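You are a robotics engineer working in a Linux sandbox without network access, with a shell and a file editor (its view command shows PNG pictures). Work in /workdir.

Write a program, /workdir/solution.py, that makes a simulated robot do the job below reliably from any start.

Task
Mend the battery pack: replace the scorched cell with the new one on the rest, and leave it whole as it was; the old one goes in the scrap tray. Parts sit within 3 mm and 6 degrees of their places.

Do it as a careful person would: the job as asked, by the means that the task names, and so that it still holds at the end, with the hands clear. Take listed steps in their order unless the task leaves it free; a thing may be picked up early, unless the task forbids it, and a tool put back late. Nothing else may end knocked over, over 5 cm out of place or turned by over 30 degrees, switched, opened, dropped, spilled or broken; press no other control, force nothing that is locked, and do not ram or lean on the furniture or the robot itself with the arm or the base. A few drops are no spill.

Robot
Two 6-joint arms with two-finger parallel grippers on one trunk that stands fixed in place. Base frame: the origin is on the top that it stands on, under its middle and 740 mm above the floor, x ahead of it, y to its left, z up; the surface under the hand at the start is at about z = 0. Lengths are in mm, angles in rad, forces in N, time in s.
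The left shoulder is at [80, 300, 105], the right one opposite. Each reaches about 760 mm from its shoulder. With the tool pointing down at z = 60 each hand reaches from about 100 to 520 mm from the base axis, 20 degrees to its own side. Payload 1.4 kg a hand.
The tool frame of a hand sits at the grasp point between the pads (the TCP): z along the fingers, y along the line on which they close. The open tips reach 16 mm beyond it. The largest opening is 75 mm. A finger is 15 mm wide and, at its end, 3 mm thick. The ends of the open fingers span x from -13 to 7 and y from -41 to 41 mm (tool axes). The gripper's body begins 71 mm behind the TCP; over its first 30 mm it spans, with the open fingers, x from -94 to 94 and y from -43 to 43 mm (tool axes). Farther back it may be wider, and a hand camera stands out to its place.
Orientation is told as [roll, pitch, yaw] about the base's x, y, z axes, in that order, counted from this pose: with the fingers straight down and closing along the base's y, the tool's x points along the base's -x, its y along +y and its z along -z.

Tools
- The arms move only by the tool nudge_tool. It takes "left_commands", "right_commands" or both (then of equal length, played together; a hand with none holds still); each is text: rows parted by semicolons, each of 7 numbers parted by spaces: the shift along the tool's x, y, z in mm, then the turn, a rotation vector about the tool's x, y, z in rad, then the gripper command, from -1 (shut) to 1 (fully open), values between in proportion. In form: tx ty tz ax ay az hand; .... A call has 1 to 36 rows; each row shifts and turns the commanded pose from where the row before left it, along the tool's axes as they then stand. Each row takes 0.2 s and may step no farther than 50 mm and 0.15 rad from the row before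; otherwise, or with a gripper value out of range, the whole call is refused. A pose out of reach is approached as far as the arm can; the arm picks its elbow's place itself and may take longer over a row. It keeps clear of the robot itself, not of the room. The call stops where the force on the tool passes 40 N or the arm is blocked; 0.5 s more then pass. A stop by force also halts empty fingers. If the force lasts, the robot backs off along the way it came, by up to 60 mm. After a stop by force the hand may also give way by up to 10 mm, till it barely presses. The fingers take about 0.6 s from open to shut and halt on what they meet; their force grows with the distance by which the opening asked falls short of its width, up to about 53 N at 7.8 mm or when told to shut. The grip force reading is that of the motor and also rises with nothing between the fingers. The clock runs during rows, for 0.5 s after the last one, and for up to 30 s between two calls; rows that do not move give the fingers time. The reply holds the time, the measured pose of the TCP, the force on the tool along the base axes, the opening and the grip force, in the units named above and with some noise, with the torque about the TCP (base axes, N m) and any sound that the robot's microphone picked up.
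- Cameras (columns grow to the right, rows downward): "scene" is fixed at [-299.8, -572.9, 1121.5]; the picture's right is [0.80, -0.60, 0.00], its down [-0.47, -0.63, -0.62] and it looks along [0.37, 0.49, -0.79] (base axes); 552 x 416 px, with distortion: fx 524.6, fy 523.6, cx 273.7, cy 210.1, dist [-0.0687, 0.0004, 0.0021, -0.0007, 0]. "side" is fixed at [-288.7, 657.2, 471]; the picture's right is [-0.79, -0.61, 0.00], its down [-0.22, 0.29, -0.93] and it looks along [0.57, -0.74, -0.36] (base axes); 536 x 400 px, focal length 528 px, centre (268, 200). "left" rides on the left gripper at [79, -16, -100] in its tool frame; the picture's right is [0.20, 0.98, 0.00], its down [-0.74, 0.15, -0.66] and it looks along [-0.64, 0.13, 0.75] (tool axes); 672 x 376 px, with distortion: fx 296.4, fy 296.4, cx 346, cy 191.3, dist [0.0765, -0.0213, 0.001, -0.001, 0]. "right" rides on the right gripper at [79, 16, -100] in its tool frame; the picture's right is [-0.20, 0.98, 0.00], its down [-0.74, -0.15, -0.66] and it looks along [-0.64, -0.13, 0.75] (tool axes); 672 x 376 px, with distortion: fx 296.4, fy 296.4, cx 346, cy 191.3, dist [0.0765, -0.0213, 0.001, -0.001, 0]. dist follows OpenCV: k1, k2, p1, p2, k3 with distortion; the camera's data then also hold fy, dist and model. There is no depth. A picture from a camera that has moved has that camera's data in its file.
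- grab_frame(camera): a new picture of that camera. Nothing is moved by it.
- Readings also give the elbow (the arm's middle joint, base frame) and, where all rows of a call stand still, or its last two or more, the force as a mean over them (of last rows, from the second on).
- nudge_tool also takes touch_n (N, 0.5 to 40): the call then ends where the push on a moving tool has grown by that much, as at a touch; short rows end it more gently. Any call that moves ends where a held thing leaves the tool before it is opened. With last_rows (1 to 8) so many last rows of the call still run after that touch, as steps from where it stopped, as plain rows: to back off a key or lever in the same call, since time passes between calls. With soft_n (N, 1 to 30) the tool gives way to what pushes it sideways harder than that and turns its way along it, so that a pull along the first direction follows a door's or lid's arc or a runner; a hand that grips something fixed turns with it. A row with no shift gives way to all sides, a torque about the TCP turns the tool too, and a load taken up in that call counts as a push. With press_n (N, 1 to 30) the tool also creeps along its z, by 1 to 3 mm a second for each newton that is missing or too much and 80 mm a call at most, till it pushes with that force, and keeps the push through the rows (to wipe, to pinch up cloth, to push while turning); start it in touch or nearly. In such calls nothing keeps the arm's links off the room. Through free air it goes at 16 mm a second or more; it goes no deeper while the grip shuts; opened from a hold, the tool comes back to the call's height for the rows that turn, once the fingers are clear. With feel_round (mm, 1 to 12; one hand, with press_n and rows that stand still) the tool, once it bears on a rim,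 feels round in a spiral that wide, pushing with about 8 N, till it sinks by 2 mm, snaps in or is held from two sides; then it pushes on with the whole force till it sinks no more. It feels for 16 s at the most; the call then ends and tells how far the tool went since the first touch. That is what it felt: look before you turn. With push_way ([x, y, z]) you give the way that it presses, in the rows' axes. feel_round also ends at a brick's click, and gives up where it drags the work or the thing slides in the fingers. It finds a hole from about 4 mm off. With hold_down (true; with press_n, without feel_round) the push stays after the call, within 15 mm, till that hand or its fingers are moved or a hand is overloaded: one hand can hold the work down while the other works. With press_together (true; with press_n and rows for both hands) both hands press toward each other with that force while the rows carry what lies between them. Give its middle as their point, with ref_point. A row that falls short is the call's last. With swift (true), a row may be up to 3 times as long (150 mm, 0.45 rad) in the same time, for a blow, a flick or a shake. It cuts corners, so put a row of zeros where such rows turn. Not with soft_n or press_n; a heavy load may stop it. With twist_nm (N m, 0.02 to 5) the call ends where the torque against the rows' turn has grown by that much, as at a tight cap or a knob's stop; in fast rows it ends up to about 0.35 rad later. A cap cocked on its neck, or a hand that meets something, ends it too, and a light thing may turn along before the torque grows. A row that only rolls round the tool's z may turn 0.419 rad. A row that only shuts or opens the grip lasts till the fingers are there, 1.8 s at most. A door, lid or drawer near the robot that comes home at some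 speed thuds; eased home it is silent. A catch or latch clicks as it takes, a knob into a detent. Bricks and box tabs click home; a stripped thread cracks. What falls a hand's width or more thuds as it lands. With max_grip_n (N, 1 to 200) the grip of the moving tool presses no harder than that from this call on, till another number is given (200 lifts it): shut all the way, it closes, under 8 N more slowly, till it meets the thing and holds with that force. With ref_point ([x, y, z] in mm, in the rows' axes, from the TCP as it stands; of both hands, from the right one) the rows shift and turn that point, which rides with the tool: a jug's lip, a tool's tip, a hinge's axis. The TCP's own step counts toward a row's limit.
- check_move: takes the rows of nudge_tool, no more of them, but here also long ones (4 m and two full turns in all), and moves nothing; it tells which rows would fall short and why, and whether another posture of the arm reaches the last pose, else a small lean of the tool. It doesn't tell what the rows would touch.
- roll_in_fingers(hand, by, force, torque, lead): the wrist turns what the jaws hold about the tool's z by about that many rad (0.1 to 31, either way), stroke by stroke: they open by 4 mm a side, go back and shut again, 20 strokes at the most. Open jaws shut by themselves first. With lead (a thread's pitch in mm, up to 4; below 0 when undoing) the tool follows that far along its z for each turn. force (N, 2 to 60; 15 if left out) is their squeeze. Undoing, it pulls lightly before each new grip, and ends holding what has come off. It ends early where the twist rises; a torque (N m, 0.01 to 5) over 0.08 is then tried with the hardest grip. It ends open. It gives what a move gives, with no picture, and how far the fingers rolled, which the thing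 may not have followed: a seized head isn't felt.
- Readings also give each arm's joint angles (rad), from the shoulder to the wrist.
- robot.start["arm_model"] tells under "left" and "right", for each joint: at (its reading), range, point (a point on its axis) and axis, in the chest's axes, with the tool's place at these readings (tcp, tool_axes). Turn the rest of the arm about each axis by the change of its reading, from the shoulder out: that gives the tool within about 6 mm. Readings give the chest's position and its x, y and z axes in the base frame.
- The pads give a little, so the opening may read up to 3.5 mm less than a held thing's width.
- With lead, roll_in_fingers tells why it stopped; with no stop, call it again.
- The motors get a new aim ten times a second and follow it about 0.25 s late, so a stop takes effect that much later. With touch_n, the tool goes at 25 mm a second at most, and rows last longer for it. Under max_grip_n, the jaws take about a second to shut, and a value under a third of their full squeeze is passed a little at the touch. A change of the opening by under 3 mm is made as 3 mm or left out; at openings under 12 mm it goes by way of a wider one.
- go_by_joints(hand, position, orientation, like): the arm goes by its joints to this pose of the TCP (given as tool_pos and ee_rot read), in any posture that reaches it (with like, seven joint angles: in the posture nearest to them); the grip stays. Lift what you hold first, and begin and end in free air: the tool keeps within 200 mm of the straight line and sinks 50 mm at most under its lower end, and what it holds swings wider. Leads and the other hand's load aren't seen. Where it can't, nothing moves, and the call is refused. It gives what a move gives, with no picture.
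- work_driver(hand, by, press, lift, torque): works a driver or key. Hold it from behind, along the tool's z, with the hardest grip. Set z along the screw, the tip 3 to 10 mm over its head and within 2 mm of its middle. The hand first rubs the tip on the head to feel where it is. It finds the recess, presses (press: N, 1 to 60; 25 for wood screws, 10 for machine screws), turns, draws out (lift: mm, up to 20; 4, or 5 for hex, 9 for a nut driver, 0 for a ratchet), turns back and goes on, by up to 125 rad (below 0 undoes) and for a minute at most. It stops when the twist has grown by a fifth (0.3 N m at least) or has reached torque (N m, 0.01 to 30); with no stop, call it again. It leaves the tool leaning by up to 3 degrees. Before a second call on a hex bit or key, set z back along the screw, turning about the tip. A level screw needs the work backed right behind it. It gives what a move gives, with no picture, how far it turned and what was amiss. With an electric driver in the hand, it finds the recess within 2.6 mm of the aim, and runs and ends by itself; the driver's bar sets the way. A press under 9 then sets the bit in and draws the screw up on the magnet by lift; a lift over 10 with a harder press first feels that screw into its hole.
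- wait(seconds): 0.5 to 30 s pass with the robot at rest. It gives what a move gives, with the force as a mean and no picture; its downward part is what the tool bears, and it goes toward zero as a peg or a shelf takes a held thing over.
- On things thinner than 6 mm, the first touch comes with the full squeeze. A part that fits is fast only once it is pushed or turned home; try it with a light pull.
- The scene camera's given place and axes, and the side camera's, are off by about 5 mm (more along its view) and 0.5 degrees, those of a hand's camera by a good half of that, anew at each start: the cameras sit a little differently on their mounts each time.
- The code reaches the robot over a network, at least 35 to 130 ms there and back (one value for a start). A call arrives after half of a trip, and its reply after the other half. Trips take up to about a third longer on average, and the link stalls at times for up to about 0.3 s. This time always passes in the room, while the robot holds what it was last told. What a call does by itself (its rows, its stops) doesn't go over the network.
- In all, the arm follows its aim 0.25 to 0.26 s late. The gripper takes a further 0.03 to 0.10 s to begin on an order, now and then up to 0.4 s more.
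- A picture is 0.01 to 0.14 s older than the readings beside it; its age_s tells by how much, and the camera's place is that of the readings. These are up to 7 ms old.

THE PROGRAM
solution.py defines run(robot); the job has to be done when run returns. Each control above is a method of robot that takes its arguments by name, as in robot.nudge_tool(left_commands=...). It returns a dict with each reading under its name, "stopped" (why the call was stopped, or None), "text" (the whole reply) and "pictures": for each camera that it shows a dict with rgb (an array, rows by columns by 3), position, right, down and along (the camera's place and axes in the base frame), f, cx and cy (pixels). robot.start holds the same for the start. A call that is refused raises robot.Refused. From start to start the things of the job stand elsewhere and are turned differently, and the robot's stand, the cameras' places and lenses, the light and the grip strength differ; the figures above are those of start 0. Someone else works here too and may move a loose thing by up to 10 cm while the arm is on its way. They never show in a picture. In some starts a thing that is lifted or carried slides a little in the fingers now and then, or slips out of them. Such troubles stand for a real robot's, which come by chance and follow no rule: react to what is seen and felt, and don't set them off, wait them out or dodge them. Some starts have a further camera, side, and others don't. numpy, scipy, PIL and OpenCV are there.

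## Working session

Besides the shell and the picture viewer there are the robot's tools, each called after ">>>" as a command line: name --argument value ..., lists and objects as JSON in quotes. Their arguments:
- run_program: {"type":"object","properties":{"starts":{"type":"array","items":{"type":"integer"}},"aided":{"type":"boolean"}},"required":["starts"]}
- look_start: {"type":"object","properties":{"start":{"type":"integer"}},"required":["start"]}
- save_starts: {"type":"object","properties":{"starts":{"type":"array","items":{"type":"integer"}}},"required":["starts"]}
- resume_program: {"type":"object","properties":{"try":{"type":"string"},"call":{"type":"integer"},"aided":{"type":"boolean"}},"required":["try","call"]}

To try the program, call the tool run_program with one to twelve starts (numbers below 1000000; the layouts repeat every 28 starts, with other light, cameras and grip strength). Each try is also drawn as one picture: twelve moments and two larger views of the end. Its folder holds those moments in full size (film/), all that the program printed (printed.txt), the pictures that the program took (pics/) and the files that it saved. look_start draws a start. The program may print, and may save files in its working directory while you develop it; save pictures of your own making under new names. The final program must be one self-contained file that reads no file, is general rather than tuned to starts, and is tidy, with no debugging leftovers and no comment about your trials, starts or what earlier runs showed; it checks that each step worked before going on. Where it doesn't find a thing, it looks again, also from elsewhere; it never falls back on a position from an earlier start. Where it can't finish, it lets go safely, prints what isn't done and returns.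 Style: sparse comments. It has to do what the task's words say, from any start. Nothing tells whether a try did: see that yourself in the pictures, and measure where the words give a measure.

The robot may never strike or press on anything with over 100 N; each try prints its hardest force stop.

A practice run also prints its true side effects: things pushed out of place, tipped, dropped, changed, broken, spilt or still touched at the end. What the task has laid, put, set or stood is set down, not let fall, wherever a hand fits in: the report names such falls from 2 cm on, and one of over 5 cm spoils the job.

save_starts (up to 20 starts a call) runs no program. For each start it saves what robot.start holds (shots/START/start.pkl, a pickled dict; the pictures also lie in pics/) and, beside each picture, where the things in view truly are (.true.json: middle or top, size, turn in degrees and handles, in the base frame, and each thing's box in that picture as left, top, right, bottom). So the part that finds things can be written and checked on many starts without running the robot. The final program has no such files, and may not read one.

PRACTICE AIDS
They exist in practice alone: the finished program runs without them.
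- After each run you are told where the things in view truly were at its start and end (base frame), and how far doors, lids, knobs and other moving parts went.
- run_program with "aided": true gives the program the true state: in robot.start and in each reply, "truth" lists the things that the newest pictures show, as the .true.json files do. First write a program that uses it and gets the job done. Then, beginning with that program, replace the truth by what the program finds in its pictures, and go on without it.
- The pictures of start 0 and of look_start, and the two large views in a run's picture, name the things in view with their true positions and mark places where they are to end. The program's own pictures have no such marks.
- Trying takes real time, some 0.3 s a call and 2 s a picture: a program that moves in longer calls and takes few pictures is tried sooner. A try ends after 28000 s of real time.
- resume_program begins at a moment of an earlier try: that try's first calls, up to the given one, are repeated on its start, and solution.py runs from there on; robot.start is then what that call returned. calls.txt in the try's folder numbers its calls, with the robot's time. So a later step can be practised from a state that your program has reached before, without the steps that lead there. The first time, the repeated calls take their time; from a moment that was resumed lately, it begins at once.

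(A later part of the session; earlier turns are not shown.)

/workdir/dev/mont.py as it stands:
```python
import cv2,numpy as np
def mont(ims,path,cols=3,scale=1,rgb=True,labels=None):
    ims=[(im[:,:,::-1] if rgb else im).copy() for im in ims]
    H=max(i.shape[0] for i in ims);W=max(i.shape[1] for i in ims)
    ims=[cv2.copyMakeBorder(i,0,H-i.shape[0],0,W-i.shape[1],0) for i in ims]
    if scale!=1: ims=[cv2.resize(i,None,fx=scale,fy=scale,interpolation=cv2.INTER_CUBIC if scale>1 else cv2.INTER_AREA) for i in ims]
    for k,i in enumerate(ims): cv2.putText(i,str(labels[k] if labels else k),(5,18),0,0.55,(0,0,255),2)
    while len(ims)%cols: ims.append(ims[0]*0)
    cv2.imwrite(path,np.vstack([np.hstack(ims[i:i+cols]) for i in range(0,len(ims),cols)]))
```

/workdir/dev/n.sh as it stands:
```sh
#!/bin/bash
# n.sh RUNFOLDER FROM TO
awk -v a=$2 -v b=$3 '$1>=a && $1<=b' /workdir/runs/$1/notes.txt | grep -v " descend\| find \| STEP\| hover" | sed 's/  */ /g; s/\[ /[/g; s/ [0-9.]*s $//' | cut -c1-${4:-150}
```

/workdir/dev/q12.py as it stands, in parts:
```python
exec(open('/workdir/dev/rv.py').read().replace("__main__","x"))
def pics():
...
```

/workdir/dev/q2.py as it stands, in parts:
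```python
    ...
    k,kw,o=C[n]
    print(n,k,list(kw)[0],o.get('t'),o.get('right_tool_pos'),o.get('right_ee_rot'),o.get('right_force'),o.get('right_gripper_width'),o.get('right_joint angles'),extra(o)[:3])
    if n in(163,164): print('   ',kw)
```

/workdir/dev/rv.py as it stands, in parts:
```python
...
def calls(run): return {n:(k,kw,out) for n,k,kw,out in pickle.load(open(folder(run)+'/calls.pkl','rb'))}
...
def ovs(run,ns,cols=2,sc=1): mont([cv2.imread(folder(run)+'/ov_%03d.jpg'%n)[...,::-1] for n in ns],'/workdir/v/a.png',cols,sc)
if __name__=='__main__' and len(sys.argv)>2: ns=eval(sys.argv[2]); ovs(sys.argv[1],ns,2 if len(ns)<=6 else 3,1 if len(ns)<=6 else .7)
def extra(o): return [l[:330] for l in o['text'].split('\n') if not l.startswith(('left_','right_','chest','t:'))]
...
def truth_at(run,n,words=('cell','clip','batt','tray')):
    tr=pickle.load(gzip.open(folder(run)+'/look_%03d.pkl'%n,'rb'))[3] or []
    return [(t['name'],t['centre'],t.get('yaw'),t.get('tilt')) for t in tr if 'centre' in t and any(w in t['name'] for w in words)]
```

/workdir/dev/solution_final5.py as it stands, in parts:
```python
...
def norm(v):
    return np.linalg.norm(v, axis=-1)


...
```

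>>> run_program --starts '[4025,4009,5018,5013,5015,5009,5025,5052,5012,5022,5032,5054]' --aided true

```text
start 4025: the program ran to its end; ended at 687 s after 336 calls; force stops 0; side effects: none; picture: runs/063_start4025/film.png
truly, at the start (base frame, mm): battery shell middle [376.0, 57.0, 8.0], turned 174.0 degrees; cell middle [653.0, -138.0, 9.0], turned -141.0 degrees; battery lid middle [377.0, 64.0, 15.0], turned 174.0 degrees; lid clip middle [480.0, 52.0, 15.0], turned 174.0 degrees; lid clip middle [274.0, 75.0, 15.0], turned 174.0 degrees; scrap tray top [350.0, -98.0, 4.0], turned 155.0 degrees; leaflet middle [558.0, -295.0, 133.0], turned 179.0 degrees; scrap tray middle [350.0, -98.0, 14.0], turned 155.0 degrees
truly, at the end (base frame, mm): battery shell middle [375.0, 58.0, 8.0], turned 174.0 degrees; cell middle [341.0, 67.0, 12.0], turned 173.0 degrees; battery lid middle [376.0, 64.0, 15.0], turned 174.0 degrees; lid clip middle [479.0, 53.0, 15.0], turned 174.0 degrees; lid clip middle [272.0, 76.0, 15.0], turned 173.0 degrees; scorched cell middle [354.0, -101.0, 13.0], turned 95.0 degrees; scrap tray top [350.0, -98.0, 4.0], turned 155.0 degrees
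The pack is mended.

start 4009: the program ran to its end; ended at 917 s after 482 calls; force stops 1, the hardest at 60 N; side effects: none; picture: runs/063_start4009/film.png
truly, at the start (base frame, mm): battery shell middle [377.0, 227.0, 8.0], turned -178.0 degrees; cell middle [561.0, 416.0, 9.0], turned -73.0 degrees; battery lid middle [377.0, 233.0, 15.0], turned -178.0 degrees; lid clip middle [481.0, 236.0, 15.0], turned -178.0 degrees; lid clip middle [273.0, 230.0, 15.0], turned -178.0 degrees; scrap tray top [218.0, 37.0, 4.0], turned -98.0 degrees; rest middle [516.0, 346.0, 7.0], turned -135.0 degrees; leaflet middle [509.0, 11.0, 133.0], turned -133.0 degrees; scrap tray middle [218.0, 37.0, 14.0], turned -98.0 degrees; red keycap middle [633.0, 600.0, 12.0], turned -135.0 degrees
truly, at the end (base frame, mm): battery shell middle [377.0, 227.0, 8.0], turned -178.0 degrees; cell middle [342.0, 233.0, 12.0], turned -178.0 degrees; battery lid middle [377.0, 234.0, 15.0], turned -178.0 degrees; lid clip middle [481.0, 237.0, 15.0], turned -178.0 degrees; lid clip middle [273.0, 231.0, 15.0], turned -178.0 degrees; scorched cell middle [217.0, 32.0, 13.0], turned -129.0 degrees; scrap tray top [218.0, 37.0, 4.0], turned -98.0 degrees
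Could not take off a clip this time: the clip sits too tight.
Could not take out the scorched cell this time: the scorched cell sits too tight.
Could not put in the new cell this time: the new cell is not home.
Could not press the new cell home this time: the new cell is not home.
Could not press the new cell home this time: the new cell is not home.
Could not press the new cell home this time: the new cell is not home.
Could not press the new cell home this time: the left hand was held up.
Could not put the pack back this time: the left hand lost its load.
Could not put the pack back this time: the left hand lost its load.
The pack is mended.

start 5018: the program ran to its end; ended at 557 s after 287 calls; force stops 0; side effects: none; picture: runs/063_start5018/film.png
truly, at the start (base frame, mm): battery shell middle [250.0, -195.0, 8.0], turned -87.0 degrees; cell middle [236.0, 154.0, 9.0], turned -81.0 degrees; battery lid middle [243.0, -195.0, 15.0], turned -87.0 degrees; lid clip middle [237.0, -91.0, 15.0], turned -87.0 degrees; lid clip middle [249.0, -299.0, 15.0], turned -87.0 degrees; scrap tray top [369.0, -66.0, 4.0], turned 4.0 degrees; rest middle [320.0, 210.0, 7.0], turned -90.0 degrees; orange keycap middle [281.0, 472.0, 12.0], turned -90.0 degrees; scrap tray middle [369.0, -66.0, 14.0], turned 4.0 degrees; switch plate middle [400.0, 530.0, 16.0], turned -90.0 degrees; red keycap middle [223.0, 472.0, 12.0], turned -90.0 degrees; keycap board middle [315.0, 530.0, 7.0], turned -90.0 degrees; purple keycap middle [281.0, 530.0, 12.0], turned -90.0 degrees; blue keycap middle [223.0, 530.0, 12.0], turned -90.0 degrees; leaflet middle [591.0, -34.0, 133.0], turned -89.0 degrees; yellow keycap middle [223.0, 588.0, 12.0], turned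 -90.0 degrees
truly, at the end (base frame, mm): battery shell middle [247.0, -196.0, 8.0], turned -87.0 degrees; cell middle [242.0, -231.0, 12.0], turned -87.0 degrees; battery lid middle [240.0, -197.0, 15.0], turned -87.0 degrees; lid clip middle [235.0, -92.0, 15.0], turned -87.0 degrees; lid clip middle [246.0, -300.0, 15.0], turned -87.0 degrees; scorched cell middle [369.0, -65.0, 13.0], turned 154.0 degrees; scrap tray top [369.0, -66.0, 4.0], turned 4.0 degrees
The pack is mended.

start 5013: the program ran to its end; ended at 648 s after 330 calls; force stops 0; side effects: none; picture: runs/063_start5013/film.png
truly, at the start (base frame, mm): battery shell middle [221.0, -15.0, 8.0], turned -35.0 degrees; cell middle [72.0, 129.0, 9.0], turned 25.0 degrees; battery lid middle [217.0, -20.0, 15.0], turned -35.0 degrees; lid clip middle [132.0, 39.0, 15.0], turned -35.0 degrees; lid clip middle [303.0, -79.0, 15.0], turned -35.0 degrees; scrap tray top [286.0, -288.0, 4.0], turned -125.0 degrees; scrap tray middle [286.0, -288.0, 14.0], turned -125.0 degrees; rest middle [270.0, 260.0, 7.0], turned -90.0 degrees; leaflet middle [523.0, -34.0, 133.0], turned -89.0 degrees; orange keycap middle [231.0, 522.0, 12.0], turned -90.0 degrees; switch plate middle [350.0, 580.0, 16.0], turned -90.0 degrees; keycap board middle [265.0, 580.0, 7.0], turned -90.0 degrees; red keycap middle [173.0, 522.0, 12.0], turned -90.0 degrees; yellow keycap middle [173.0, 638.0, 12.0], turned -90.0 degrees
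truly, at the end (base frame, mm): battery shell middle [219.0, -17.0, 8.0], turned -34.0 degrees; battery lid middle [215.0, -22.0, 15.0], turned -34.0 degrees; lid clip middle [129.0, 37.0, 15.0], turned -34.0 degrees; lid clip middle [301.0, -81.0, 15.0], turned -35.0 degrees; scorched cell middle [287.0, -289.0, 13.0], turned -125.0 degrees; scrap tray top [286.0, -288.0, 4.0], turned -125.0 degrees; rest middle [270.0, 260.0, 7.0], turned -90.0 degrees
Could not put on the lid this time: the lid did not go on.
Could not put on a clip this time: the clip has to be reached another way.
Could not put on a clip this time: the right arm came too near the rest of the robot.
The pack is mended.

start 5015: the program ran to its end; ended at 947 s after 472 calls; force stops 0; side effects: none; picture: runs/063_start5015/film.png
truly, at the start (base frame, mm): battery shell middle [251.0, -122.0, 8.0], turned -3.0 degrees; cell middle [179.0, 66.0, 9.0], turned -69.0 degrees; battery lid middle [250.0, -128.0, 15.0], turned -3.0 degrees; lid clip middle [146.0, -122.0, 15.0], turned -3.0 degrees; lid clip middle [354.0, -134.0, 15.0], turned -3.0 degrees; scrap tray top [494.0, -271.0, 4.0], turned -65.0 degrees; scrap tray middle [494.0, -271.0, 14.0], turned -65.0 degrees; leaflet middle [483.0, 53.0, 133.0], turned -44.0 degrees; rest middle [78.0, 92.0, 7.0], turned -45.0 degrees
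truly, at the end (base frame, mm): battery shell middle [249.0, -119.0, 8.0], turned -3.0 degrees; cell middle [283.0, -127.0, 12.0], turned -3.0 degrees; battery lid middle [249.0, -125.0, 15.0], turned -3.0 degrees; lid clip middle [145.0, -120.0, 15.0], turned -3.0 degrees; lid clip middle [353.0, -131.0, 15.0], turned -3.0 degrees; scorched cell middle [494.0, -273.0, 13.0], turned -34.0 degrees; scrap tray top [494.0, -271.0, 4.0], turned -65.0 degrees
Could not take off a clip this time: the clip sits too tight.
Could not put in the new cell this time: the right hand lost its load.
Could not put in the new cell this time: no grasp takes the new cell to its place.
Could not put on a clip this time: a clip did not snap home.
The pack is mended.

start 5009: the program ran to its end; ended at 561 s after 285 calls; force stops 0; side effects: none; picture: runs/063_start5009/film.png
truly, at the start (base frame, mm): battery shell middle [199.0, -76.0, 8.0], turned -52.0 degrees; cell middle [288.0, 212.0, 9.0], turned 111.0 degrees; battery lid middle [194.0, -80.0, 15.0], turned -52.0 degrees; lid clip middle [130.0, 2.0, 15.0], turned -52.0 degrees; lid clip middle [259.0, -161.0, 15.0], turned -52.0 degrees; scrap tray top [397.0, -297.0, 4.0], turned -80.0 degrees; scrap tray middle [397.0, -297.0, 14.0], turned -80.0 degrees; rest middle [370.0, 160.0, 7.0], turned -90.0 degrees; orange keycap middle [331.0, 422.0, 12.0], turned -90.0 degrees; red keycap middle [273.0, 422.0, 12.0], turned -90.0 degrees; thumb nut middle [390.0, 480.0, 12.0], turned 0.0 degrees; switch plate middle [450.0, 480.0, 16.0], turned -90.0 degrees; keycap board middle [365.0, 480.0, 7.0], turned -90.0 degrees; purple keycap middle [331.0, 480.0, 12.0], turned -90.0 degrees; leaflet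 middle [636.0, -78.0, 133.0], turned -91.0 degrees
truly, at the end (base frame, mm): battery shell middle [199.0, -76.0, 8.0], turned -52.0 degrees; cell middle [215.0, -107.0, 12.0], turned -52.0 degrees; battery lid middle [194.0, -80.0, 15.0], turned -52.0 degrees; lid clip middle [130.0, 2.0, 15.0], turned -52.0 degrees; lid clip middle [258.0, -161.0, 15.0], turned -51.0 degrees; scorched cell middle [397.0, -298.0, 13.0], turned 131.0 degrees; scrap tray top [397.0, -297.0, 4.0], turned -80.0 degrees; red keycap middle [273.0, 422.0, 12.0], turned -90.0 degrees; orange keycap middle [331.0, 422.0, 12.0], turned -90.0 degrees
The pack is mended.

start 5025: the program ran to its end; ended at 863 s after 388 calls; force stops 0; side effects: none; picture: runs/063_start5025/film.png
truly, at the start (base frame, mm): battery shell middle [373.0, 203.0, 8.0], turned -170.0 degrees; cell middle [440.0, 405.0, 9.0], turned -48.0 degrees; battery lid middle [372.0, 209.0, 15.0], turned -170.0 degrees; lid clip middle [475.0, 227.0, 15.0], turned -170.0 degrees; lid clip middle [270.0, 192.0, 15.0], turned -170.0 degrees; scrap tray top [152.0, 71.0, 4.0], turned -87.0 degrees; rest middle [516.0, 346.0, 7.0], turned -135.0 degrees; leaflet middle [520.0, 2.0, 133.0], turned -140.0 degrees; scrap tray middle [152.0, 71.0, 14.0], turned -87.0 degrees; orange keycap middle [674.0, 559.0, 12.0], turned -135.0 degrees; red keycap middle [633.0, 600.0, 12.0], turned -135.0 degrees
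truly, at the end (base frame, mm): battery shell middle [370.0, 204.0, 8.0], turned -170.0 degrees; cell middle [335.0, 205.0, 12.0], turned -170.0 degrees; battery lid middle [368.0, 210.0, 15.0], turned -170.0 degrees; lid clip middle [472.0, 227.0, 15.0], turned -170.0 degrees; lid clip middle [266.0, 193.0, 15.0], turned -170.0 degrees; scorched cell middle [152.0, 71.0, 13.0], turned -56.0 degrees; scrap tray top [152.0, 72.0, 4.0], turned -87.0 degrees
Could not put on a clip this time: the clip is not where it was.
Could not put on a clip this time: the clip has to be reached another way.
Could not put on a clip this time: the clip is not where it was.
Could not put on a clip this time: the clip is not where it was.
Could not put on a clip this time: the clip is not where it was.
Could not put on a clip this time: the clip is not where it was.
Could not put on a clip this time: a pose is out of reach.
Could not put on a clip this time: the clip has to be reached another way.
Could not put the pack back this time: the left hand lost its load.
The pack is mended.

start 5052: the program ran to its end; ended at 609 s after 301 calls; force stops 0; side effects: none; picture: runs/063_start5052/film.png
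truly, at the start (base frame, mm): battery shell middle [417.0, -17.0, 8.0], turned -119.0 degrees; cell middle [518.0, 329.0, 9.0], turned -139.0 degrees; battery lid middle [411.0, -14.0, 15.0], turned -119.0 degrees; lid clip middle [462.0, 77.0, 15.0], turned -119.0 degrees; lid clip middle [361.0, -105.0, 15.0], turned -119.0 degrees; scrap tray top [388.0, -283.0, 4.0], turned -65.0 degrees; scrap tray middle [388.0, -283.0, 14.0], turned -65.0 degrees; rest middle [370.0, 260.0, 7.0], turned -90.0 degrees; switch plate middle [450.0, 580.0, 16.0], turned -90.0 degrees; keycap board middle [365.0, 580.0, 7.0], turned -90.0 degrees; leaflet middle [635.0, -27.0, 133.0], turned -92.0 degrees; yellow keycap middle [273.0, 638.0, 12.0], turned -90.0 degrees
truly, at the end (base frame, mm): battery shell middle [413.0, -18.0, 8.0], turned -119.0 degrees; cell middle [390.0, -45.0, 12.0], turned -119.0 degrees; battery lid middle [408.0, -14.0, 15.0], turned -119.0 degrees; lid clip middle [458.0, 76.0, 15.0], turned -119.0 degrees; lid clip middle [357.0, -106.0, 15.0], turned -119.0 degrees; scorched cell middle [390.0, -288.0, 13.0], turned 114.0 degrees; scrap tray top [388.0, -283.0, 4.0], turned -65.0 degrees; rest middle [370.0, 260.0, 7.0], turned -90.0 degrees; scrap tray middle [388.0, -283.0, 14.0], turned -65.0 degrees
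The pack is mended.

start 5012: the program ran to its end; ended at 606 s after 307 calls; force stops 0; side effects: none; picture: runs/063_start5012/film.png
truly, at the start (base frame, mm): battery shell middle [135.0, 2.0, 8.0], turned -81.0 degrees; cell middle [338.0, 193.0, 9.0], turned 94.0 degrees; battery lid middle [128.0, 0.0, 15.0], turned -81.0 degrees; lid clip middle [112.0, 103.0, 15.0], turned -81.0 degrees; lid clip middle [145.0, -102.0, 15.0], turned -81.0 degrees; scrap tray top [300.0, -164.0, 4.0], turned -54.0 degrees; rest middle [270.0, 260.0, 7.0], turned -90.0 degrees; scrap tray middle [300.0, -164.0, 14.0], turned -54.0 degrees; switch plate middle [350.0, 580.0, 16.0], turned -90.0 degrees; leaflet middle [517.0, 4.0, 133.0], turned -93.0 degrees; keycap board middle [265.0, 580.0, 7.0], turned -90.0 degrees; red keycap middle [173.0, 522.0, 12.0], turned -90.0 degrees; blue keycap middle [173.0, 580.0, 12.0], turned -90.0 degrees; yellow keycap middle [173.0, 638.0, 12.0], turned -90.0 degrees
truly, at the end (base frame, mm): battery shell middle [132.0, 1.0, 8.0], turned -81.0 degrees; cell middle [131.0, -33.0, 12.0], turned -81.0 degrees; battery lid middle [125.0, 0.0, 15.0], turned -81.0 degrees; lid clip middle [109.0, 103.0, 15.0], turned -80.0 degrees; lid clip middle [142.0, -102.0, 15.0], turned -80.0 degrees; scorched cell middle [300.0, -166.0, 13.0], turned 156.0 degrees; rest middle [270.0, 260.0, 7.0], turned -90.0 degrees; scrap tray middle [300.0, -164.0, 14.0], turned -54.0 degrees
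The pack is mended.

start 5022: the program ran to its end; ended at 623 s after 316 calls; force stops 0; side effects: none; picture: runs/063_start5022/film.png
truly, at the start (base frame, mm): battery shell middle [308.0, -137.0, 8.0], turned -119.0 degrees; cell middle [324.0, 131.0, 9.0], turned -133.0 degrees; battery lid middle [302.0, -134.0, 15.0], turned -119.0 degrees; lid clip middle [352.0, -43.0, 15.0], turned -119.0 degrees; lid clip middle [252.0, -225.0, 15.0], turned -119.0 degrees; scrap tray top [325.0, -386.0, 4.0], turned -90.0 degrees; scrap tray middle [325.0, -386.0, 14.0], turned -90.0 degrees; orange keycap middle [331.0, 422.0, 12.0], turned -90.0 degrees; red keycap middle [273.0, 422.0, 12.0], turned -90.0 degrees; thumb nut middle [390.0, 480.0, 12.0], turned 0.0 degrees; switch plate middle [450.0, 480.0, 16.0], turned -90.0 degrees; keycap board middle [365.0, 480.0, 7.0], turned -90.0 degrees; purple keycap middle [331.0, 480.0, 12.0], turned -90.0 degrees; leaflet middle [584.0, -147.0, 133.0], turned -81.0 degrees; rest middle [226.0, 154.0, 7.0], turned -124.0 degrees; blue keycap middle [273.0, 480.0, 12.0], turned -90.0 degrees
truly, at the end (base frame, mm): battery shell middle [308.0, -138.0, 8.0], turned -119.0 degrees; cell middle [285.0, -165.0, 12.0], turned -119.0 degrees; battery lid middle [302.0, -134.0, 15.0], turned -119.0 degrees; lid clip middle [352.0, -43.0, 15.0], turned -118.0 degrees; lid clip middle [252.0, -226.0, 15.0], turned -119.0 degrees; scrap tray top [325.0, -386.0, 4.0], turned -90.0 degrees
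Could not lay the scorched cell in the tray this time: the left hand lost its load.
The pack is mended.

start 5032: the program ran to its end; ended at 646 s after 328 calls; force stops 0; side effects: none; picture: runs/063_start5032/film.png
truly, at the start (base frame, mm): battery shell middle [482.0, 85.0, 8.0], turned -91.0 degrees; cell middle [253.0, 189.0, 12.0], turned 0.0 degrees; battery lid middle [475.0, 85.0, 15.0], turned -91.0 degrees; lid clip middle [478.0, 189.0, 15.0], turned -91.0 degrees; lid clip middle [473.0, -19.0, 15.0], turned -91.0 degrees; scrap tray top [236.0, -136.0, 4.0], turned -137.0 degrees; orange keycap middle [331.0, 422.0, 12.0], turned -90.0 degrees; red keycap middle [273.0, 422.0, 12.0], turned -90.0 degrees; rest middle [290.0, 152.0, 7.0], turned -109.0 degrees; thumb nut middle [390.0, 480.0, 12.0], turned 0.0 degrees; switch plate middle [450.0, 480.0, 16.0], turned -90.0 degrees; keycap board middle [365.0, 480.0, 7.0], turned -90.0 degrees; purple keycap middle [331.0, 480.0, 12.0], turned -90.0 degrees; blue keycap middle [273.0, 480.0, 12.0], turned -90.0 degrees; scrap tray middle [236.0, -136.0, 14.0], turned -137.0 degrees; yellow keycap middle [273.0, 538.0, 12.0], turned -90.0 degrees
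truly, at the end (base frame, mm): battery shell middle [482.0, 80.0, 8.0], turned -92.0 degrees; cell middle [475.0, 46.0, 12.0], turned -92.0 degrees; battery lid middle [475.0, 80.0, 15.0], turned -92.0 degrees; lid clip middle [480.0, 185.0, 15.0], turned -92.0 degrees; lid clip middle [472.0, -23.0, 15.0], turned -93.0 degrees; scorched cell middle [236.0, -137.0, 13.0], turned 73.0 degrees; scrap tray top [236.0, -136.0, 4.0], turned -137.0 degrees; red keycap middle [273.0, 422.0, 12.0], turned -90.0 degrees; orange keycap middle [331.0, 422.0, 12.0], turned -90.0 degrees; rest middle [290.0, 152.0, 7.0], turned -109.0 degrees
Could not put on the lid this time: the lid has moved.
The pack is mended.

start 5054: the program ran to its end; ended at 1351 s after 512 calls; force stops 0; side effects: none; picture: runs/063_start5054/film.png
truly, at the start (base frame, mm): battery shell middle [280.0, -103.0, 8.0], turned -13.0 degrees; cell middle [150.0, 136.0, 9.0], turned 162.0 degrees; battery lid middle [278.0, -110.0, 15.0], turned -13.0 degrees; lid clip middle [177.0, -86.0, 15.0], turned -13.0 degrees; lid clip middle [380.0, -133.0, 15.0], turned -13.0 degrees; scrap tray top [473.0, -271.0, 4.0], turned -24.0 degrees; scrap tray middle [473.0, -271.0, 14.0], turned -24.0 degrees; leaflet middle [454.0, 53.0, 133.0], turned -42.0 degrees; rest middle [78.0, 92.0, 7.0], turned -45.0 degrees
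truly, at the end (base frame, mm): battery shell middle [219.0, -98.0, 8.0], turned 113.0 degrees; cell middle [264.0, -192.0, 12.0], turned 113.0 degrees; cell middle [238.0, -128.0, 12.0], turned 113.0 degrees; cell middle [211.0, -64.0, 12.0], turned 113.0 degrees; cell middle [185.0, 0.0, 12.0], turned 113.0 degrees; battery lid middle [231.0, -93.0, 19.0], turned 113.0 degrees; lid clip middle [325.0, -331.0, 13.0], turned 114.0 degrees; lid clip middle [209.0, 287.0, 13.0], turned 89.0 degrees; scorched cell middle [479.0, -272.0, 13.0], turned 66.0 degrees; scrap tray top [473.0, -271.0, 4.0], turned -24.0 degrees
Could not put on a clip this time: the pack is not where it was.
Could not put on a clip this time: the pack is not to be seen.
Could not put on a clip this time: the pack is not to be seen.
Could not put on a clip this time: the pack is not to be seen.
Could not put on a clip this time: the pack is not to be seen.
Could not put on a clip this time: the pack is not to be seen.
Could not put on a clip this time: the pack is not to be seen.
Could not put on a clip this time: the pack is not to be seen.
Could not put on a clip this time: the pack is not to be seen.
Could not put on a clip this time: the pack is not to be seen.
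Not done: put on a clip, and all that follows.
```

```bash
cd /workdir && grep -n "STEP\|SETBACK" runs/063_start5054/notes.txt | head -24 | cut -c1-100; N=$(grep "STEP put on the lid" runs/063_start5054/notes.txt | head -1 | awk '{print $1}'); dev/n.sh 063_start5054 $N $((N+45)) 190
```

```text
12: 22  65.5 STEP take off a clip
55: 60 164.0 STEP put the clip aside
63: 69 187.3 STEP take off a clip
87: 95 236.7 STEP put the clip aside
95:103 255.1 STEP take off the lid
106:110 266.4 STEP put the lid aside
114:117 277.9 STEP find the scorched cell
118:119 284.0 STEP take out the scorched cell
143:142 319.8 STEP lay the scorched cell in the tray
170:165 372.9 STEP put in the new cell
203:206 443.1 STEP put on the lid
226:228 477.7 STEP put on a clip
264:260 518.8 SETBACK the pack is not where it was
267:260 518.8 STEP put on a clip
281:288 616.1 SETBACK the pack is not to be seen
284:288 616.1 STEP put on a clip
298:315 706.5 SETBACK the pack is not to be seen
301:315 706.5 STEP put on a clip
315:342 797.3 SETBACK the pack is not to be seen
318:342 797.3 STEP put on a clip
332:369 887.9 SETBACK the pack is not to be seen
335:369 887.9 STEP put on a clip
349:396 978.2 SETBACK the pack is not to be seen
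352:396 978.2 STEP put on a clip
206 443.1 look r pack OK [-0.8 -2.8 1. ] [-0.6 0.3 -0.3] pack+conn+cell+cell+cell+new 0.85; scra 0.97; scor 0.90; clip 1.00 0.3s cel(7,4,0|1)
206 443.1 misfit [-0.3 -0. -0.3 -0.3 -0.1 -0.4]
206 443.1 pick lid pack .
206 443.1 close_on right lid T(-0,-0,15|-0,t8) 56
208 447.8 look r lid OK [0.6 -0.5 0.5] [-0.1 -0.1 0.1] lid 1.00 0.4s lid(12,3,0|1)
210 450.4 look r lid OK [0.1 -0.9 0.3] [-0.1 -0.1 0.1] lid 1.00; clip 0.92 0.2s lid(12,3,0|1)
212 452.6 settle True [0.4 0.6 -0.8] [-0.1 -0.4 -0.2]
213 454.4 settle True [-0.5 -0.4 -0.5] [0.1 0. -0.1]
214 455.9 grip r 0 33.3
217 461.7 look r pack OK [-1.1 0.8 -0.3] [0.1 0.2 -0. ] lid 0.76; pack+conn+cell+new 0.88; scra 1.00 0.3s lid(8,4,2|0) cel(7,4,0|1)
218 464.1 lower right lid T(0,0,16|0,t0) 8 10
220 466.6 settle True [-0.1 0.2 0.2] [-0.2 -0. 0. ]
221 468.4 press_in right lid T(0,-2,16|0,t0) 8
223 471.1 push r -8 [233.9 -92.8 36.2] F [0. 1. 8.] other z 442.4 [-0. 2. 2.]
224 472.5 push r -3 [234. -92.8 36.3] F [1. 1. 5.] other z 442.4 [-0. 1. 2.]
225 472.5 look r lid OK [-0.4 0.1 -1.1] [-0.2 0.2 0.1] lid 0.82; pack+conn 0.78 0.2s lid(9,4,1|0)
225 472.5 misfit [1. 1. 3. 1. -0.6 3.3]
225 472.5 release right pack T(0,0,16|0,t0) .
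227 475.8 grip r 47 47.0
228 477.7 pick clip pack .
228 477.7 close_on right clip T(2,-0,9|-0,t0) 62.9
230 480.5 look r clip OK [0. 0.4 0.2] [0.1 -0. -0.1] clip 0.98 0.2s cli(11,4,-0|0)
232 483.0 look r clip OK [0.4 -0.2 -0.1] [-0. -0.1 -0. ] clip 0.97 0.2s cli(11,4,-0|0)
232 483.0 settle True [-0.1 0.7 -0.5] [0. -0. -0.2]
233 485.1 settle True [0.2 0.7 -0.3] [-0.1 -0. -0.2]
234 486.7 grip r 0 40.0
237 491.1 look r pack OK [0. -0.6 0.4] [-0.1 -0. -0.3] clip 1.00; lid 1.00; scra 0.92 0.2s lid(9,3,-1|1) cli(9,4,-0|1)
239 492.9 look r pack OK [0.7 0.1 0.3] [0. -0.1 0. ] clip 1.00; lid 1.00; scra 0.93 0.2s lid(9,3,-1|1) cli(10,4,-0|1)
239 492.9 settle True [0.1 0.2 -0.6] [0. -0.2 -0.2]
239 492.9 lower right clip T(-104,0,15|0,t0) 22 7
241 495.8 settle True [-0.4 -0.2 -0.4] [0. -0.1 -0.1]
243 499.3 misfit [-0.1 0.7 4. -0.1 0.7 4. ]
244 499.3 look r pack OK [0.2 0.2 0.2] [0. -0. 0.] clip 0.89; lid 1.00; scra 0.87 0.2s lid(10,3,-1|1) cli(10,3,-1|1)
244 499.3 settle True [-0.3 -0.5 0.7] [0.3 -0.1 0.2]
244 499.3 press_in right clip T(-104,0,15|0,t0) 35
246 502.1 push r -12 [273.1 -186.9 23.2] F [0. 1. 12.] other z 442.2 [1. -0. 0.]
247 503.3 push r -21 [273.3 -187.2 22.4] F [0. -1. 21.] other z 442.2 [1. 1. 2.]
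248 504.5 push r -28 [270.6 -188.5 18.9] F [1. 0. 26.] other z 442.2 [1. 0. 1.]
249 505.6 push r -35 [270.7 -188.8 18.8] F [0. 1. 32.] other z 442.2 [0. 1. 1.]
250 507.0 push r -3 [273.4 -187.2 23. ] F [-1. -0. 9.] other z 442.2 [1. 1. 1.]
```

```bash
cd /workdir && dev/n.sh 063_start5054 251 275 190; python3 dev/rv.py 063_start5054 "[217,225,237,244,252,260]" 2>&1 | tail -1; ls runs/063_start5054/ov_2[4-7]*
```

```text
252 508.7 look r pack OK [0.7 0.3 -0.2] [0.1 0. -0.2] clip 0.94; lid 0.86; scra 0.89 0.3s lid(8,4,1|-0) cli(10,3,-0|-0)
252 508.7 settle True [1.7 -0.1 -0.4] [-0.1 -0. -0.3]
252 508.7 lower right clip T(-104,0,15|0,t0) 22 7
254 511.6 settle True [0.2 -0. 0.7] [-0.2 0.2 0.2]
256 515.1 misfit [0.2 -7. 15.7 0.2 -7. 15.7]
258 516.7 look r pack MISS [-0.1 -0. -0.1] [-0. 0. -0.] clip 0.98; scra 0.92 0.4s lid(2,1,-3|-0) cli(9,2,-2|0)
260 518.8 look r pack MISS [0.1 0.2 -0.1] [0. -0. 0.] clip 1.00; scra 0.95 0.3s lid(2,1,-3|-0) cli(9,3,-2|0)
260 518.8 SETBACK the pack is not where it was
260 518.8 recover
260 518.8 withdraw
263 528.9 look l pack MISS [0.2 0.1 -0.2] [0. -0. 0.] 0.8s lid(2,1,-3|-0)
265 533.9 look l pack MISS [0.1 -1.3 0.4] [-0.1 0. 0.2] scra 0.93; scor 0.65 1.1s lid(2,1,-3|-0)
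268 546.1 look l pack MISS [0.1 0.9 -0.4] [0.1 -0.1 -0.1] 1.5s lid(2,1,-3|-0)
268 546.1 survey .
272 565.7 look l pack OK [0.3 -7.4 -0.7] [0.1 -0.1 0.1] conn+lid 0.66; scra 0.98; scor 0.78 0.4s lid(8,4,-3|-0)
274 570.0 look l pack MISS [0.8 -1.6 -0.7] [-0.1 -0.1 0.2] scra 1.00; scor 0.87 1.3s lid(8,4,-3|-0)
runs/063_start5054/ov_244.jpg
runs/063_start5054/ov_252.jpg
runs/063_start5054/ov_258.jpg
runs/063_start5054/ov_260.jpg
runs/063_start5054/ov_263.jpg
runs/063_start5054/ov_265.jpg
runs/063_start5054/ov_268.jpg
runs/063_start5054/ov_272.jpg
runs/063_start5054/ov_274.jpg
runs/063_start5054/ov_276.jpg
runs/063_start5054/ov_278.jpg
```

View /workdir/v/a.png

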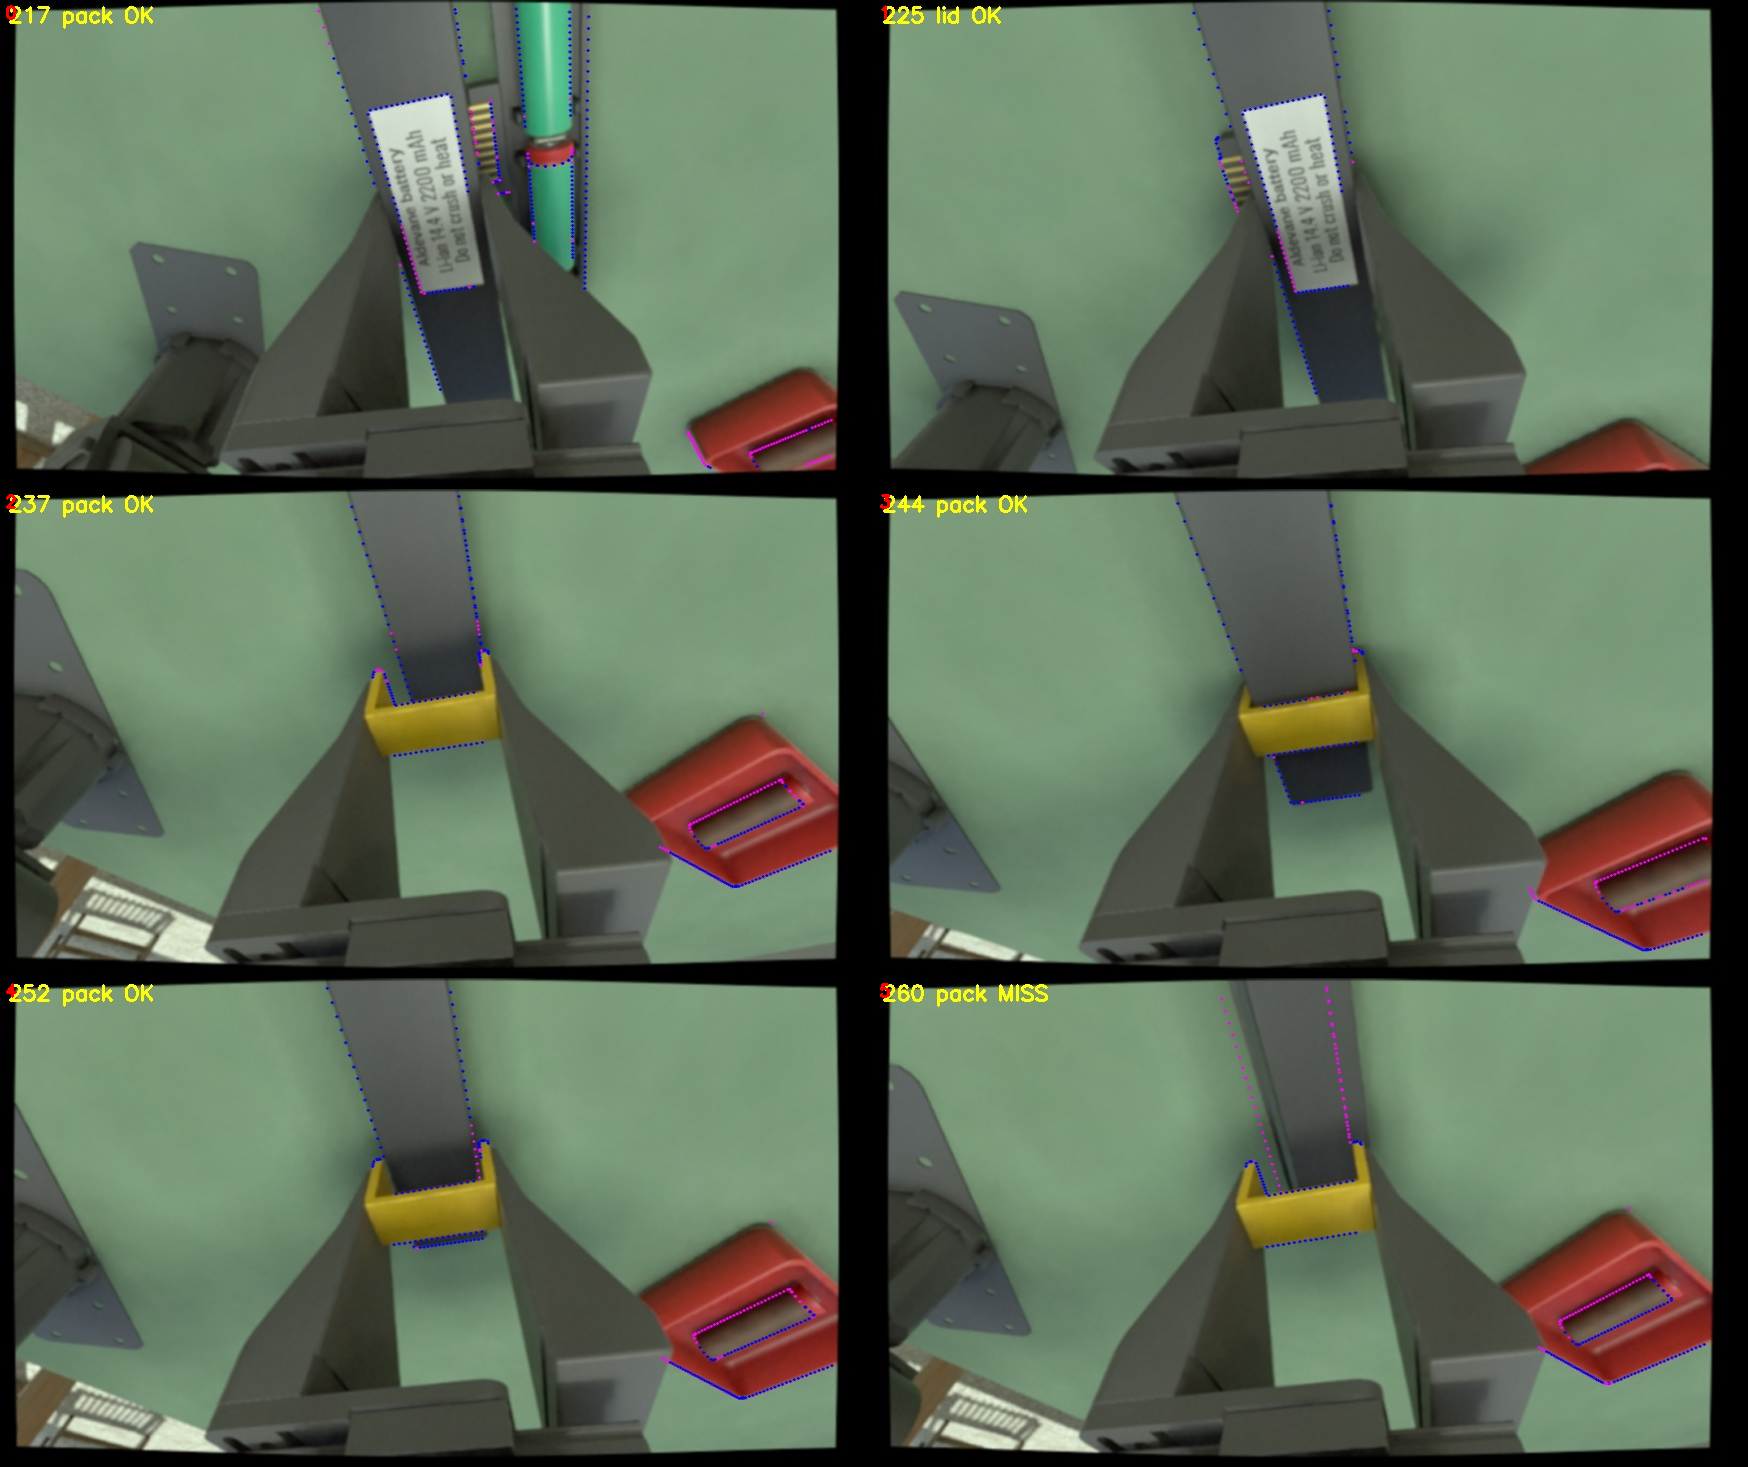

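```bash
cd /workdir && python3 - <<'E'
exec(open('/workdir/dev/rv.py').read().replace("__main__","x"))
for n in (217,225,237,244,252,258,260,265,272):
    print(n,[t for t in truth_at('063_start5054',n) if 'batt' in t[0]])
E
```

```text
217 [('battery shell', [218.0, -99.0, 8.0], 112.0, 0), ('battery lid', [182.0, -116.0, 45.0], 113.0, 1)]
225 [('battery shell', [218.0, -99.0, 8.0], 112.0, 0), ('battery lid', [224.0, -96.0, 18.0], 113.0, 1)]
237 [('battery shell', [218.0, -99.0, 8.0], 112.0, 0), ('battery lid', [225.0, -96.0, 17.0], 112.0, 5)]
244 [('battery shell', [218.0, -99.0, 8.0], 112.0, 0), ('battery lid', [224.0, -96.0, 17.0], 112.0, 3)]
252 [('battery shell', [219.0, -99.0, 8.0], 113.0, 0), ('battery lid', [225.0, -96.0, 15.0], 113.0, 0)]
258 [('battery shell', [219.0, -98.0, 8.0], 113.0, 0), ('battery lid', [231.0, -93.0, 19.0], 113.0, 19)]
260 [('battery shell', [219.0, -98.0, 8.0], 113.0, 0), ('battery lid', [231.0, -93.0, 19.0], 113.0, 19)]
265 [('battery shell', [219.0, -98.0, 8.0], 113.0, 0), ('battery lid', [231.0, -93.0, 19.0], 113.0, 19)]
272 [('battery shell', [219.0, -98.0, 8.0], 113.0, 0), ('battery lid', [231.0, -93.0, 19.0], 113.0, 19)]
```

```bash
cd /workdir && cat > dev/q14.py <<'E'
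exec(open('/workdir/dev/rv.py').read().replace("__main__","x"))
import re
R=[]
for f in sorted(glob.glob('/workdir/runs/0[456]*/notes.txt')):
    run=f.split('/')[-2]; L=open(f).read().split('\n'); C=None
    for i,l in enumerate(L):
        m=re.match(r' *(\d+) +[\d.]+ lower (\w+) clip',l)
        if not m: continue
        for l2 in L[i+1:i+5]:
            m2=re.match(r' *(\d+) +[\d.]+ +misfit \[(.*)\]',l2)
            if m2: break
        if not m2: continue
        C=C or calls(run); n=int(m2[1]); mis=np.array(m2[2].split(),float).reshape(2,3).mean(0); a=m[2]
        P=[np.array(C[k][2][a+'_tool_pos']) for k in (n-2,n-1,n)]; F=[C[k][2][a+'_force'][2] for k in (n-2,n-1,n)]
        R.append((mis[2]+P[0][2]-P[2][2],P[0][2]-P[1][2],F[1]-F[0],mis[2],abs(mis[1]),F[2],norm((P[1]-P[0])[:2])))
R=np.array(R); ok=R[:,3]<13; print(len(R),ok.mean())
for nm,s in (('in',ok),('blocked',~ok),('blocked, slid',~ok&(R[:,4]>4))):
    print(nm,s.sum())
    for j,t in enumerate('z0 dip dF zend y Fend side'.split()): print('   ',t,np.percentile(R[s,j],[0,5,25,50,75,95,100]).round(1))
    print('    z after dip',np.percentile(R[s,0]-R[s,1],[0,5,25,50,75,95,100]).round(1))
E
python3 dev/q14.py
```

```text
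143 0.7062937062937062
in 101
    z0 [27.4 27.8 28.4 28.8 29.4 30.  32. ]
    dip [ 6.7  8.5 10.  10.9 11.4 13.2 16.3]
    dF [-1.7 -0.6  0.3  1.   1.9  3.   4.2]
    zend [1.  2.7 3.7 4.4 5.  6.8 9.4]
    y [0.  0.  0.2 0.4 0.6 1.  2.7]
    Fend [0.5 0.7 1.5 1.9 2.3 2.8 4.4]
    side [1.  1.4 2.  2.5 3.2 4.4 6. ]
    z after dip [13.2 15.9 17.4 18.2 18.9 20.7 22.1]
blocked 42
    z0 [27.4 28.  28.9 29.4 29.8 30.3 30.9]
    dip [ 6.3  6.7  7.3  7.8  8.4 10.4 12.1]
    dF [0.  0.1 2.5 3.5 5.4 6.9 8.7]
    zend [15.7 17.2 18.3 19.8 20.6 21.1 21.4]
    y [0.  0.2 0.7 1.7 6.1 7.1 7.8]
    Fend [ 6.7 10.8 14.4 15.8 18.2 22.1 23.6]
    side [1.  1.  1.3 1.7 2.1 3.5 4.4]
    z after dip [17.2 19.6 21.  21.4 21.9 22.5 23.4]
blocked, slid 14
    z0 [27.4 28.2 29.  29.5 29.8 30.5 30.9]
    dip [ 6.3  6.5  7.4  7.8  8.3  9.5 10.5]
    dF [0.  0.1 2.7 3.2 5.1 6.3 6.9]
    zend [15.7 16.6 17.9 18.1 18.9 19.2 19.3]
    y [5.5 5.6 6.2 7.  7.  7.5 7.8]
    Fend [ 9.7 10.4 13.8 14.6 16.  19.2 19.9]
    side [1.  1.1 1.3 1.6 2.1 3.  3.5]
    z after dip [19.5 19.6 21.2 21.6 22.  22.7 23.4]
```

```bash
cd /workdir && grep "STEP\|SETBACK" runs/063_start4009/notes.txt | cut -c1-70 | tr '\n' ';' | sed 's/  */ /g'; echo; N=$(grep "STEP put in the new cell" runs/063_start4009/notes.txt | head -1 | awk '{print $1}'); dev/n.sh 063_start4009 $((N+20)) $((N+125)) 170 | grep -v "withdraw\|recover"
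```

```text
 22 67.6 STEP take off a clip; 62 165.9 STEP put the clip aside; 70 186.4 STEP take off a clip; 96 232.5 SETBACK the clip sits too tight;101 241.1 STEP take off a clip;141 341.4 STEP put the clip aside;150 357.8 STEP take off the lid;159 380.4 STEP put the lid aside;166 392.3 STEP find the scorched cell;170 400.3 STEP take out the scorched cell;193 437.4 SETBACK the right hand was held up;193 437.4 SETBACK the scorched cell sits too tight;198 444.7 STEP take out the scorched cell;222 488.7 STEP lay the scorched cell in the tray;230 506.2 STEP put in the new cell;262 561.4 SETBACK the new cell is not home;262 561.4 STEP press the new cell home;275 585.5 SETBACK the new cell is not home;275 585.5 STEP press the new cell home;286 601.2 SETBACK the new cell is not home;286 601.2 STEP press the new cell home;300 623.0 SETBACK the new cell is not home;300 623.0 STEP press the new cell home;311 647.1 SETBACK the left hand was held up;314 650.5 STEP press the new cell home;326 676.5 STEP put on the lid;353 717.3 STEP put on a clip;386 770.2 STEP put on a clip;435 847.1 STEP put the pack back;443 858.2 SETBACK the left hand lost its load;445 859.8 STEP put the pack back;458 876.9 SETBACK the left hand lost its load;460 878.5 STEP put the pack back;479 908.1 STEP check the tray;481 912.3 STEP None;
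250 537.8 press_in left new cell T(-34,0,12|180,t0) 30
252 540.8 push l -10 [310.2 145.5 30.3] F [-0. 0. 13.] other z 430.8 [-0. -0. 2.]
253 542.0 push l -18 [309.3 145.6 29.3] F [-0. -0. 20.] other z 430.8 [0. -0. 2.]
254 543.2 push l -24 [306.7 146.8 26.7] F [-0. -1. 23.] other z 430.8 [0. 0. 2.]
255 544.5 push l -30 [305.5 147.2 23.9] F [-0. -0. 26.] other z 430.8 [-0. 1. 1.]
256 545.9 push l -3 [309.9 144.9 29.7] F [-2. 1. 8.] other z 430.6 [-0. 1. 1.]
256 545.9 release left pack T(-34,0,12|180,t0) .
258 548.9 grip l 31 30.6
259 550.9 check_new_cell
262 561.4 look r pack OK [-0.8 1.4 -1. ] [0.2 0.1 0.1] pack+conn+cell+cell+cell+new 0.81; scra 0.70 0.2s cel(-15,1,0|0)
262 561.4 misfit [-1.7 0.2 11.4 -2.7 -0.2 -0.3]
262 561.4 SETBACK the new cell is not home
263 567.4 hold_down left new cell T(-15,-2,28|-90,t19) 0
265 571.1 look l pack OK [1.5 -0.1 -0.3] [-0.1 -0.1 -0.1] pack+conn+cell+cell+cell+new 0.62 0.3s cel(-16,2,0|-0)
267 574.0 look l pack OK [0.6 0.4 -0.2] [0.1 0. 0.2] pack+conn+cell+cell+cell+new 0.73 0.3s cel(-16,3,0|0)
269 576.5 settle True [0.3 -0.9 0.2] [-0. 0.2 0.1]
271 580.2 push l -35 [306.4 157.5 37.3] F [-1. -0. 31.] other z 430.6 [-1. 2. 3.]
273 583.4 check_new_cell
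275 585.5 look l pack OK [1. -1.2 0.4] [-0.1 -0.2 0. ] pack+conn+cell+cell+cell+new 0.84; scra 0.95 0.3s cel(-15,2,0|0)
275 585.5 misfit [-1.5 0.2 11.2 -2.7 0.1 -1.1]
275 585.5 SETBACK the new cell is not home
275 585.5 hold_down left new cell T(-19,-2,29|-71,t0) 0
277 588.6 look l pack OK [1.5 0.4 -0.9] [0. 0.1 -0.2] pack+conn+cell+cell+cell+new 0.65 0.3s cel(-16,4,0|-0)
279 591.3 look l pack OK [-0.7 0.4 0.7] [-0.1 0.4 0.1] pack+conn+cell+cell+cell+new 0.70 0.3s cel(-17,5,0|-0)
280 592.8 settle True [0. 0.1 -1.9] [-0.7 0. 0.2]
282 596.3 push l -35 [306.7 163.1 40.7] F [0. -1. 30.] other z 430.1 [-0. 0. 2.]
284 599.3 check_new_cell
286 601.2 look l pack OK [0.2 -0.9 0.9] [-0.1 -0.2 -0. ] pack+conn+cell+cell+cell+new 0.86; lid 1.00 0.3s cel(-16,4,1|-0)
286 601.2 misfit [-1.3 0.1 10.4 -2.2 -0.2 -0.4]
286 601.2 SETBACK the new cell is not home
286 601.2 hold_down left new cell T(-16,0,28|-111,t19) 0
288 606.2 look l pack OK [-1.8 0.7 -0.3] [0.1 -0. 0.3] pack+conn+cell+cell+cell+new 0.79; scra 0.64; clip 0.95 0.4s cel(-16,2,0|0)
290 609.2 look l pack OK [-0.4 -0.2 0.1] [-0. 0. -0.] pack+conn+cell+cell+cell+new 0.77; scra 0.95 0.2s cel(-16,1,1|0)
294 613.9 settle True [0.5 -0.3 -0.8] [0.3 -0.1 -0.4]
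296 617.5 push l -35 [308.4 157.4 38.1] F [0. 0. 30.] other z 429.6 [-0. 0. 3.]
298 620.7 check_new_cell
300 623.0 look l pack OK [0.8 -0.5 -0.3] [0. -0.1 -0.1] pack+conn+cell+cell+cell+new 0.86; scra 1.00; scor 0.96; clip 0.93 0.3s cel(-16,2,0|0)
300 623.0 misfit [-0.2 0.2 10.9 -1.4 0.2 -1.5]
300 623.0 SETBACK the new cell is not home
300 623.0 hold_down left new cell T(-16,4,28|111,t19) 0
302 632.0 look l pack OK [1.7 3.9 0.3] [0.3 -0.2 -0.1] pack+conn+cell+cell+new 0.57; lid 0.88; clip 0.70 0.4s cel(-18,3,1|-0)
304 635.0 look l pack MISS [0.4 0.1 0.2] [0. -0.1 0. ] lid 1.00 1.4s cel(-18,3,1|-0)
306 638.8 look l pack OK [-1.1 -0.9 -0.4] [-0.1 0.1 0. ] pack+conn+cell+cell+cell+new 0.57; lid 0.91 0.3s cel(-17,3,1|-0)
308 641.1 look l pack MISS [0.9 0.4 0.3] [0.1 -0.2 -0. ] lid 1.00 1.0s cel(-17,3,1|-0)
309 643.3 settle True [-0.2 0.3 -1. ] [0.3 -0.1 0.3]
311 647.1 ! nudge_tool stopped in row 6 (left hand): the force on the tool passed its limit at 60 N (the readings are from after the stop); the commanded pose is now the 
311 647.1 SETBACK the left hand was held up
314 650.5 hold_down left new cell T(3,-4,27|-71,t29) 0
317 662.1 look l pack OK [-1.3 -3.1 0.7] [-0.4 0.2 0.2] pack+conn+cell+cell+cell+new 0.83 0.3s cel(-15,2,1|0)
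319 665.1 look l pack OK [-0.4 0.6 -0. ] [0.1 0.1 0. ] pack+conn+cell+cell+cell+new 0.83 0.2s cel(-15,2,1|0)
320 666.5 settle True [0.2 0.5 -0.4] [-0.3 0.3 -0.1]
322 670.1 push l -35 [299.9 139. 27.6] F [1. -2. 28.] other z 429.4 [-0. -0. 0.]
324 674.3 check_new_cell
326 676.5 look l pack OK [0.5 -1.3 0.5] [-0.2 -0. 0.2] pack+conn+cell+cell+cell+new 0.82; scra 1.00 0.3s cel(-15,2,1|0)
326 676.5 misfit [0.1 0. -1. 0.1 0. -1.2]
326 676.5 pick lid pack .
326 676.5 close_on left lid T(0,0,15|180,t8) 56
328 681.4 look l lid OK [-0.7 0.4 0.1] [0.1 0.2 -0. ] lid 1.00 0.2s lid(-18,2,0|0)
330 684.0 look l lid OK [0.2 -0.5 0.1] [-0.1 -0. -0.1] lid 0.99 0.2s lid(-18,2,0|0)
331 685.4 settle True [0.7 0.2 0.3] [0.3 -0.1 -0.1]
333 688.3 settle True [1. -0.2 0.7] [0. 0.1 -0.2]
334 690.1 grip l 0 33.1
337 695.8 look l pack OK [0.8 1.2 -0.4] [0.1 -0.1 0. ] lid 0.70; pack+conn+cell+new 0.87; scra 1.00 0.2s lid(-17,1,0|1) cel(-15,2,1|0)
338 698.2 lower left lid T(0,-0,16|0,t0) 8 10
345 705.9 settle True [-0. 0.1 -0.4] [0.1 -0.1 -0. ]
346 707.7 press_in left lid T(0,2,16|0,t0) 8
348 710.4 push l -8 [308.7 174.8 29.6] F [2. 0. 8.] other z 429.4 [-0. -0. -0.]
349 711.8 push l -3 [309.3 174.3 30.2] F [-1. 1. 5.] other z 429.4 [0. 0. -1.]
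350 711.8 look l lid OK [0. -0. -0.1] [-0. -0. -0.] lid 0.76; conn 0.62 0.2s lid(-17,2,-0|0)
350 711.8 misfit [-0.3 2.4 -2. -0.3 -0.6 -0.5]
350 711.8 release left pack T(0,0,16|0,t0) .
352 715.2 grip l 47 47.1
353 717.3 pick clip pack .
354 724.4 close_on right clip T(-3,0,9|180,t8) 62.9
```

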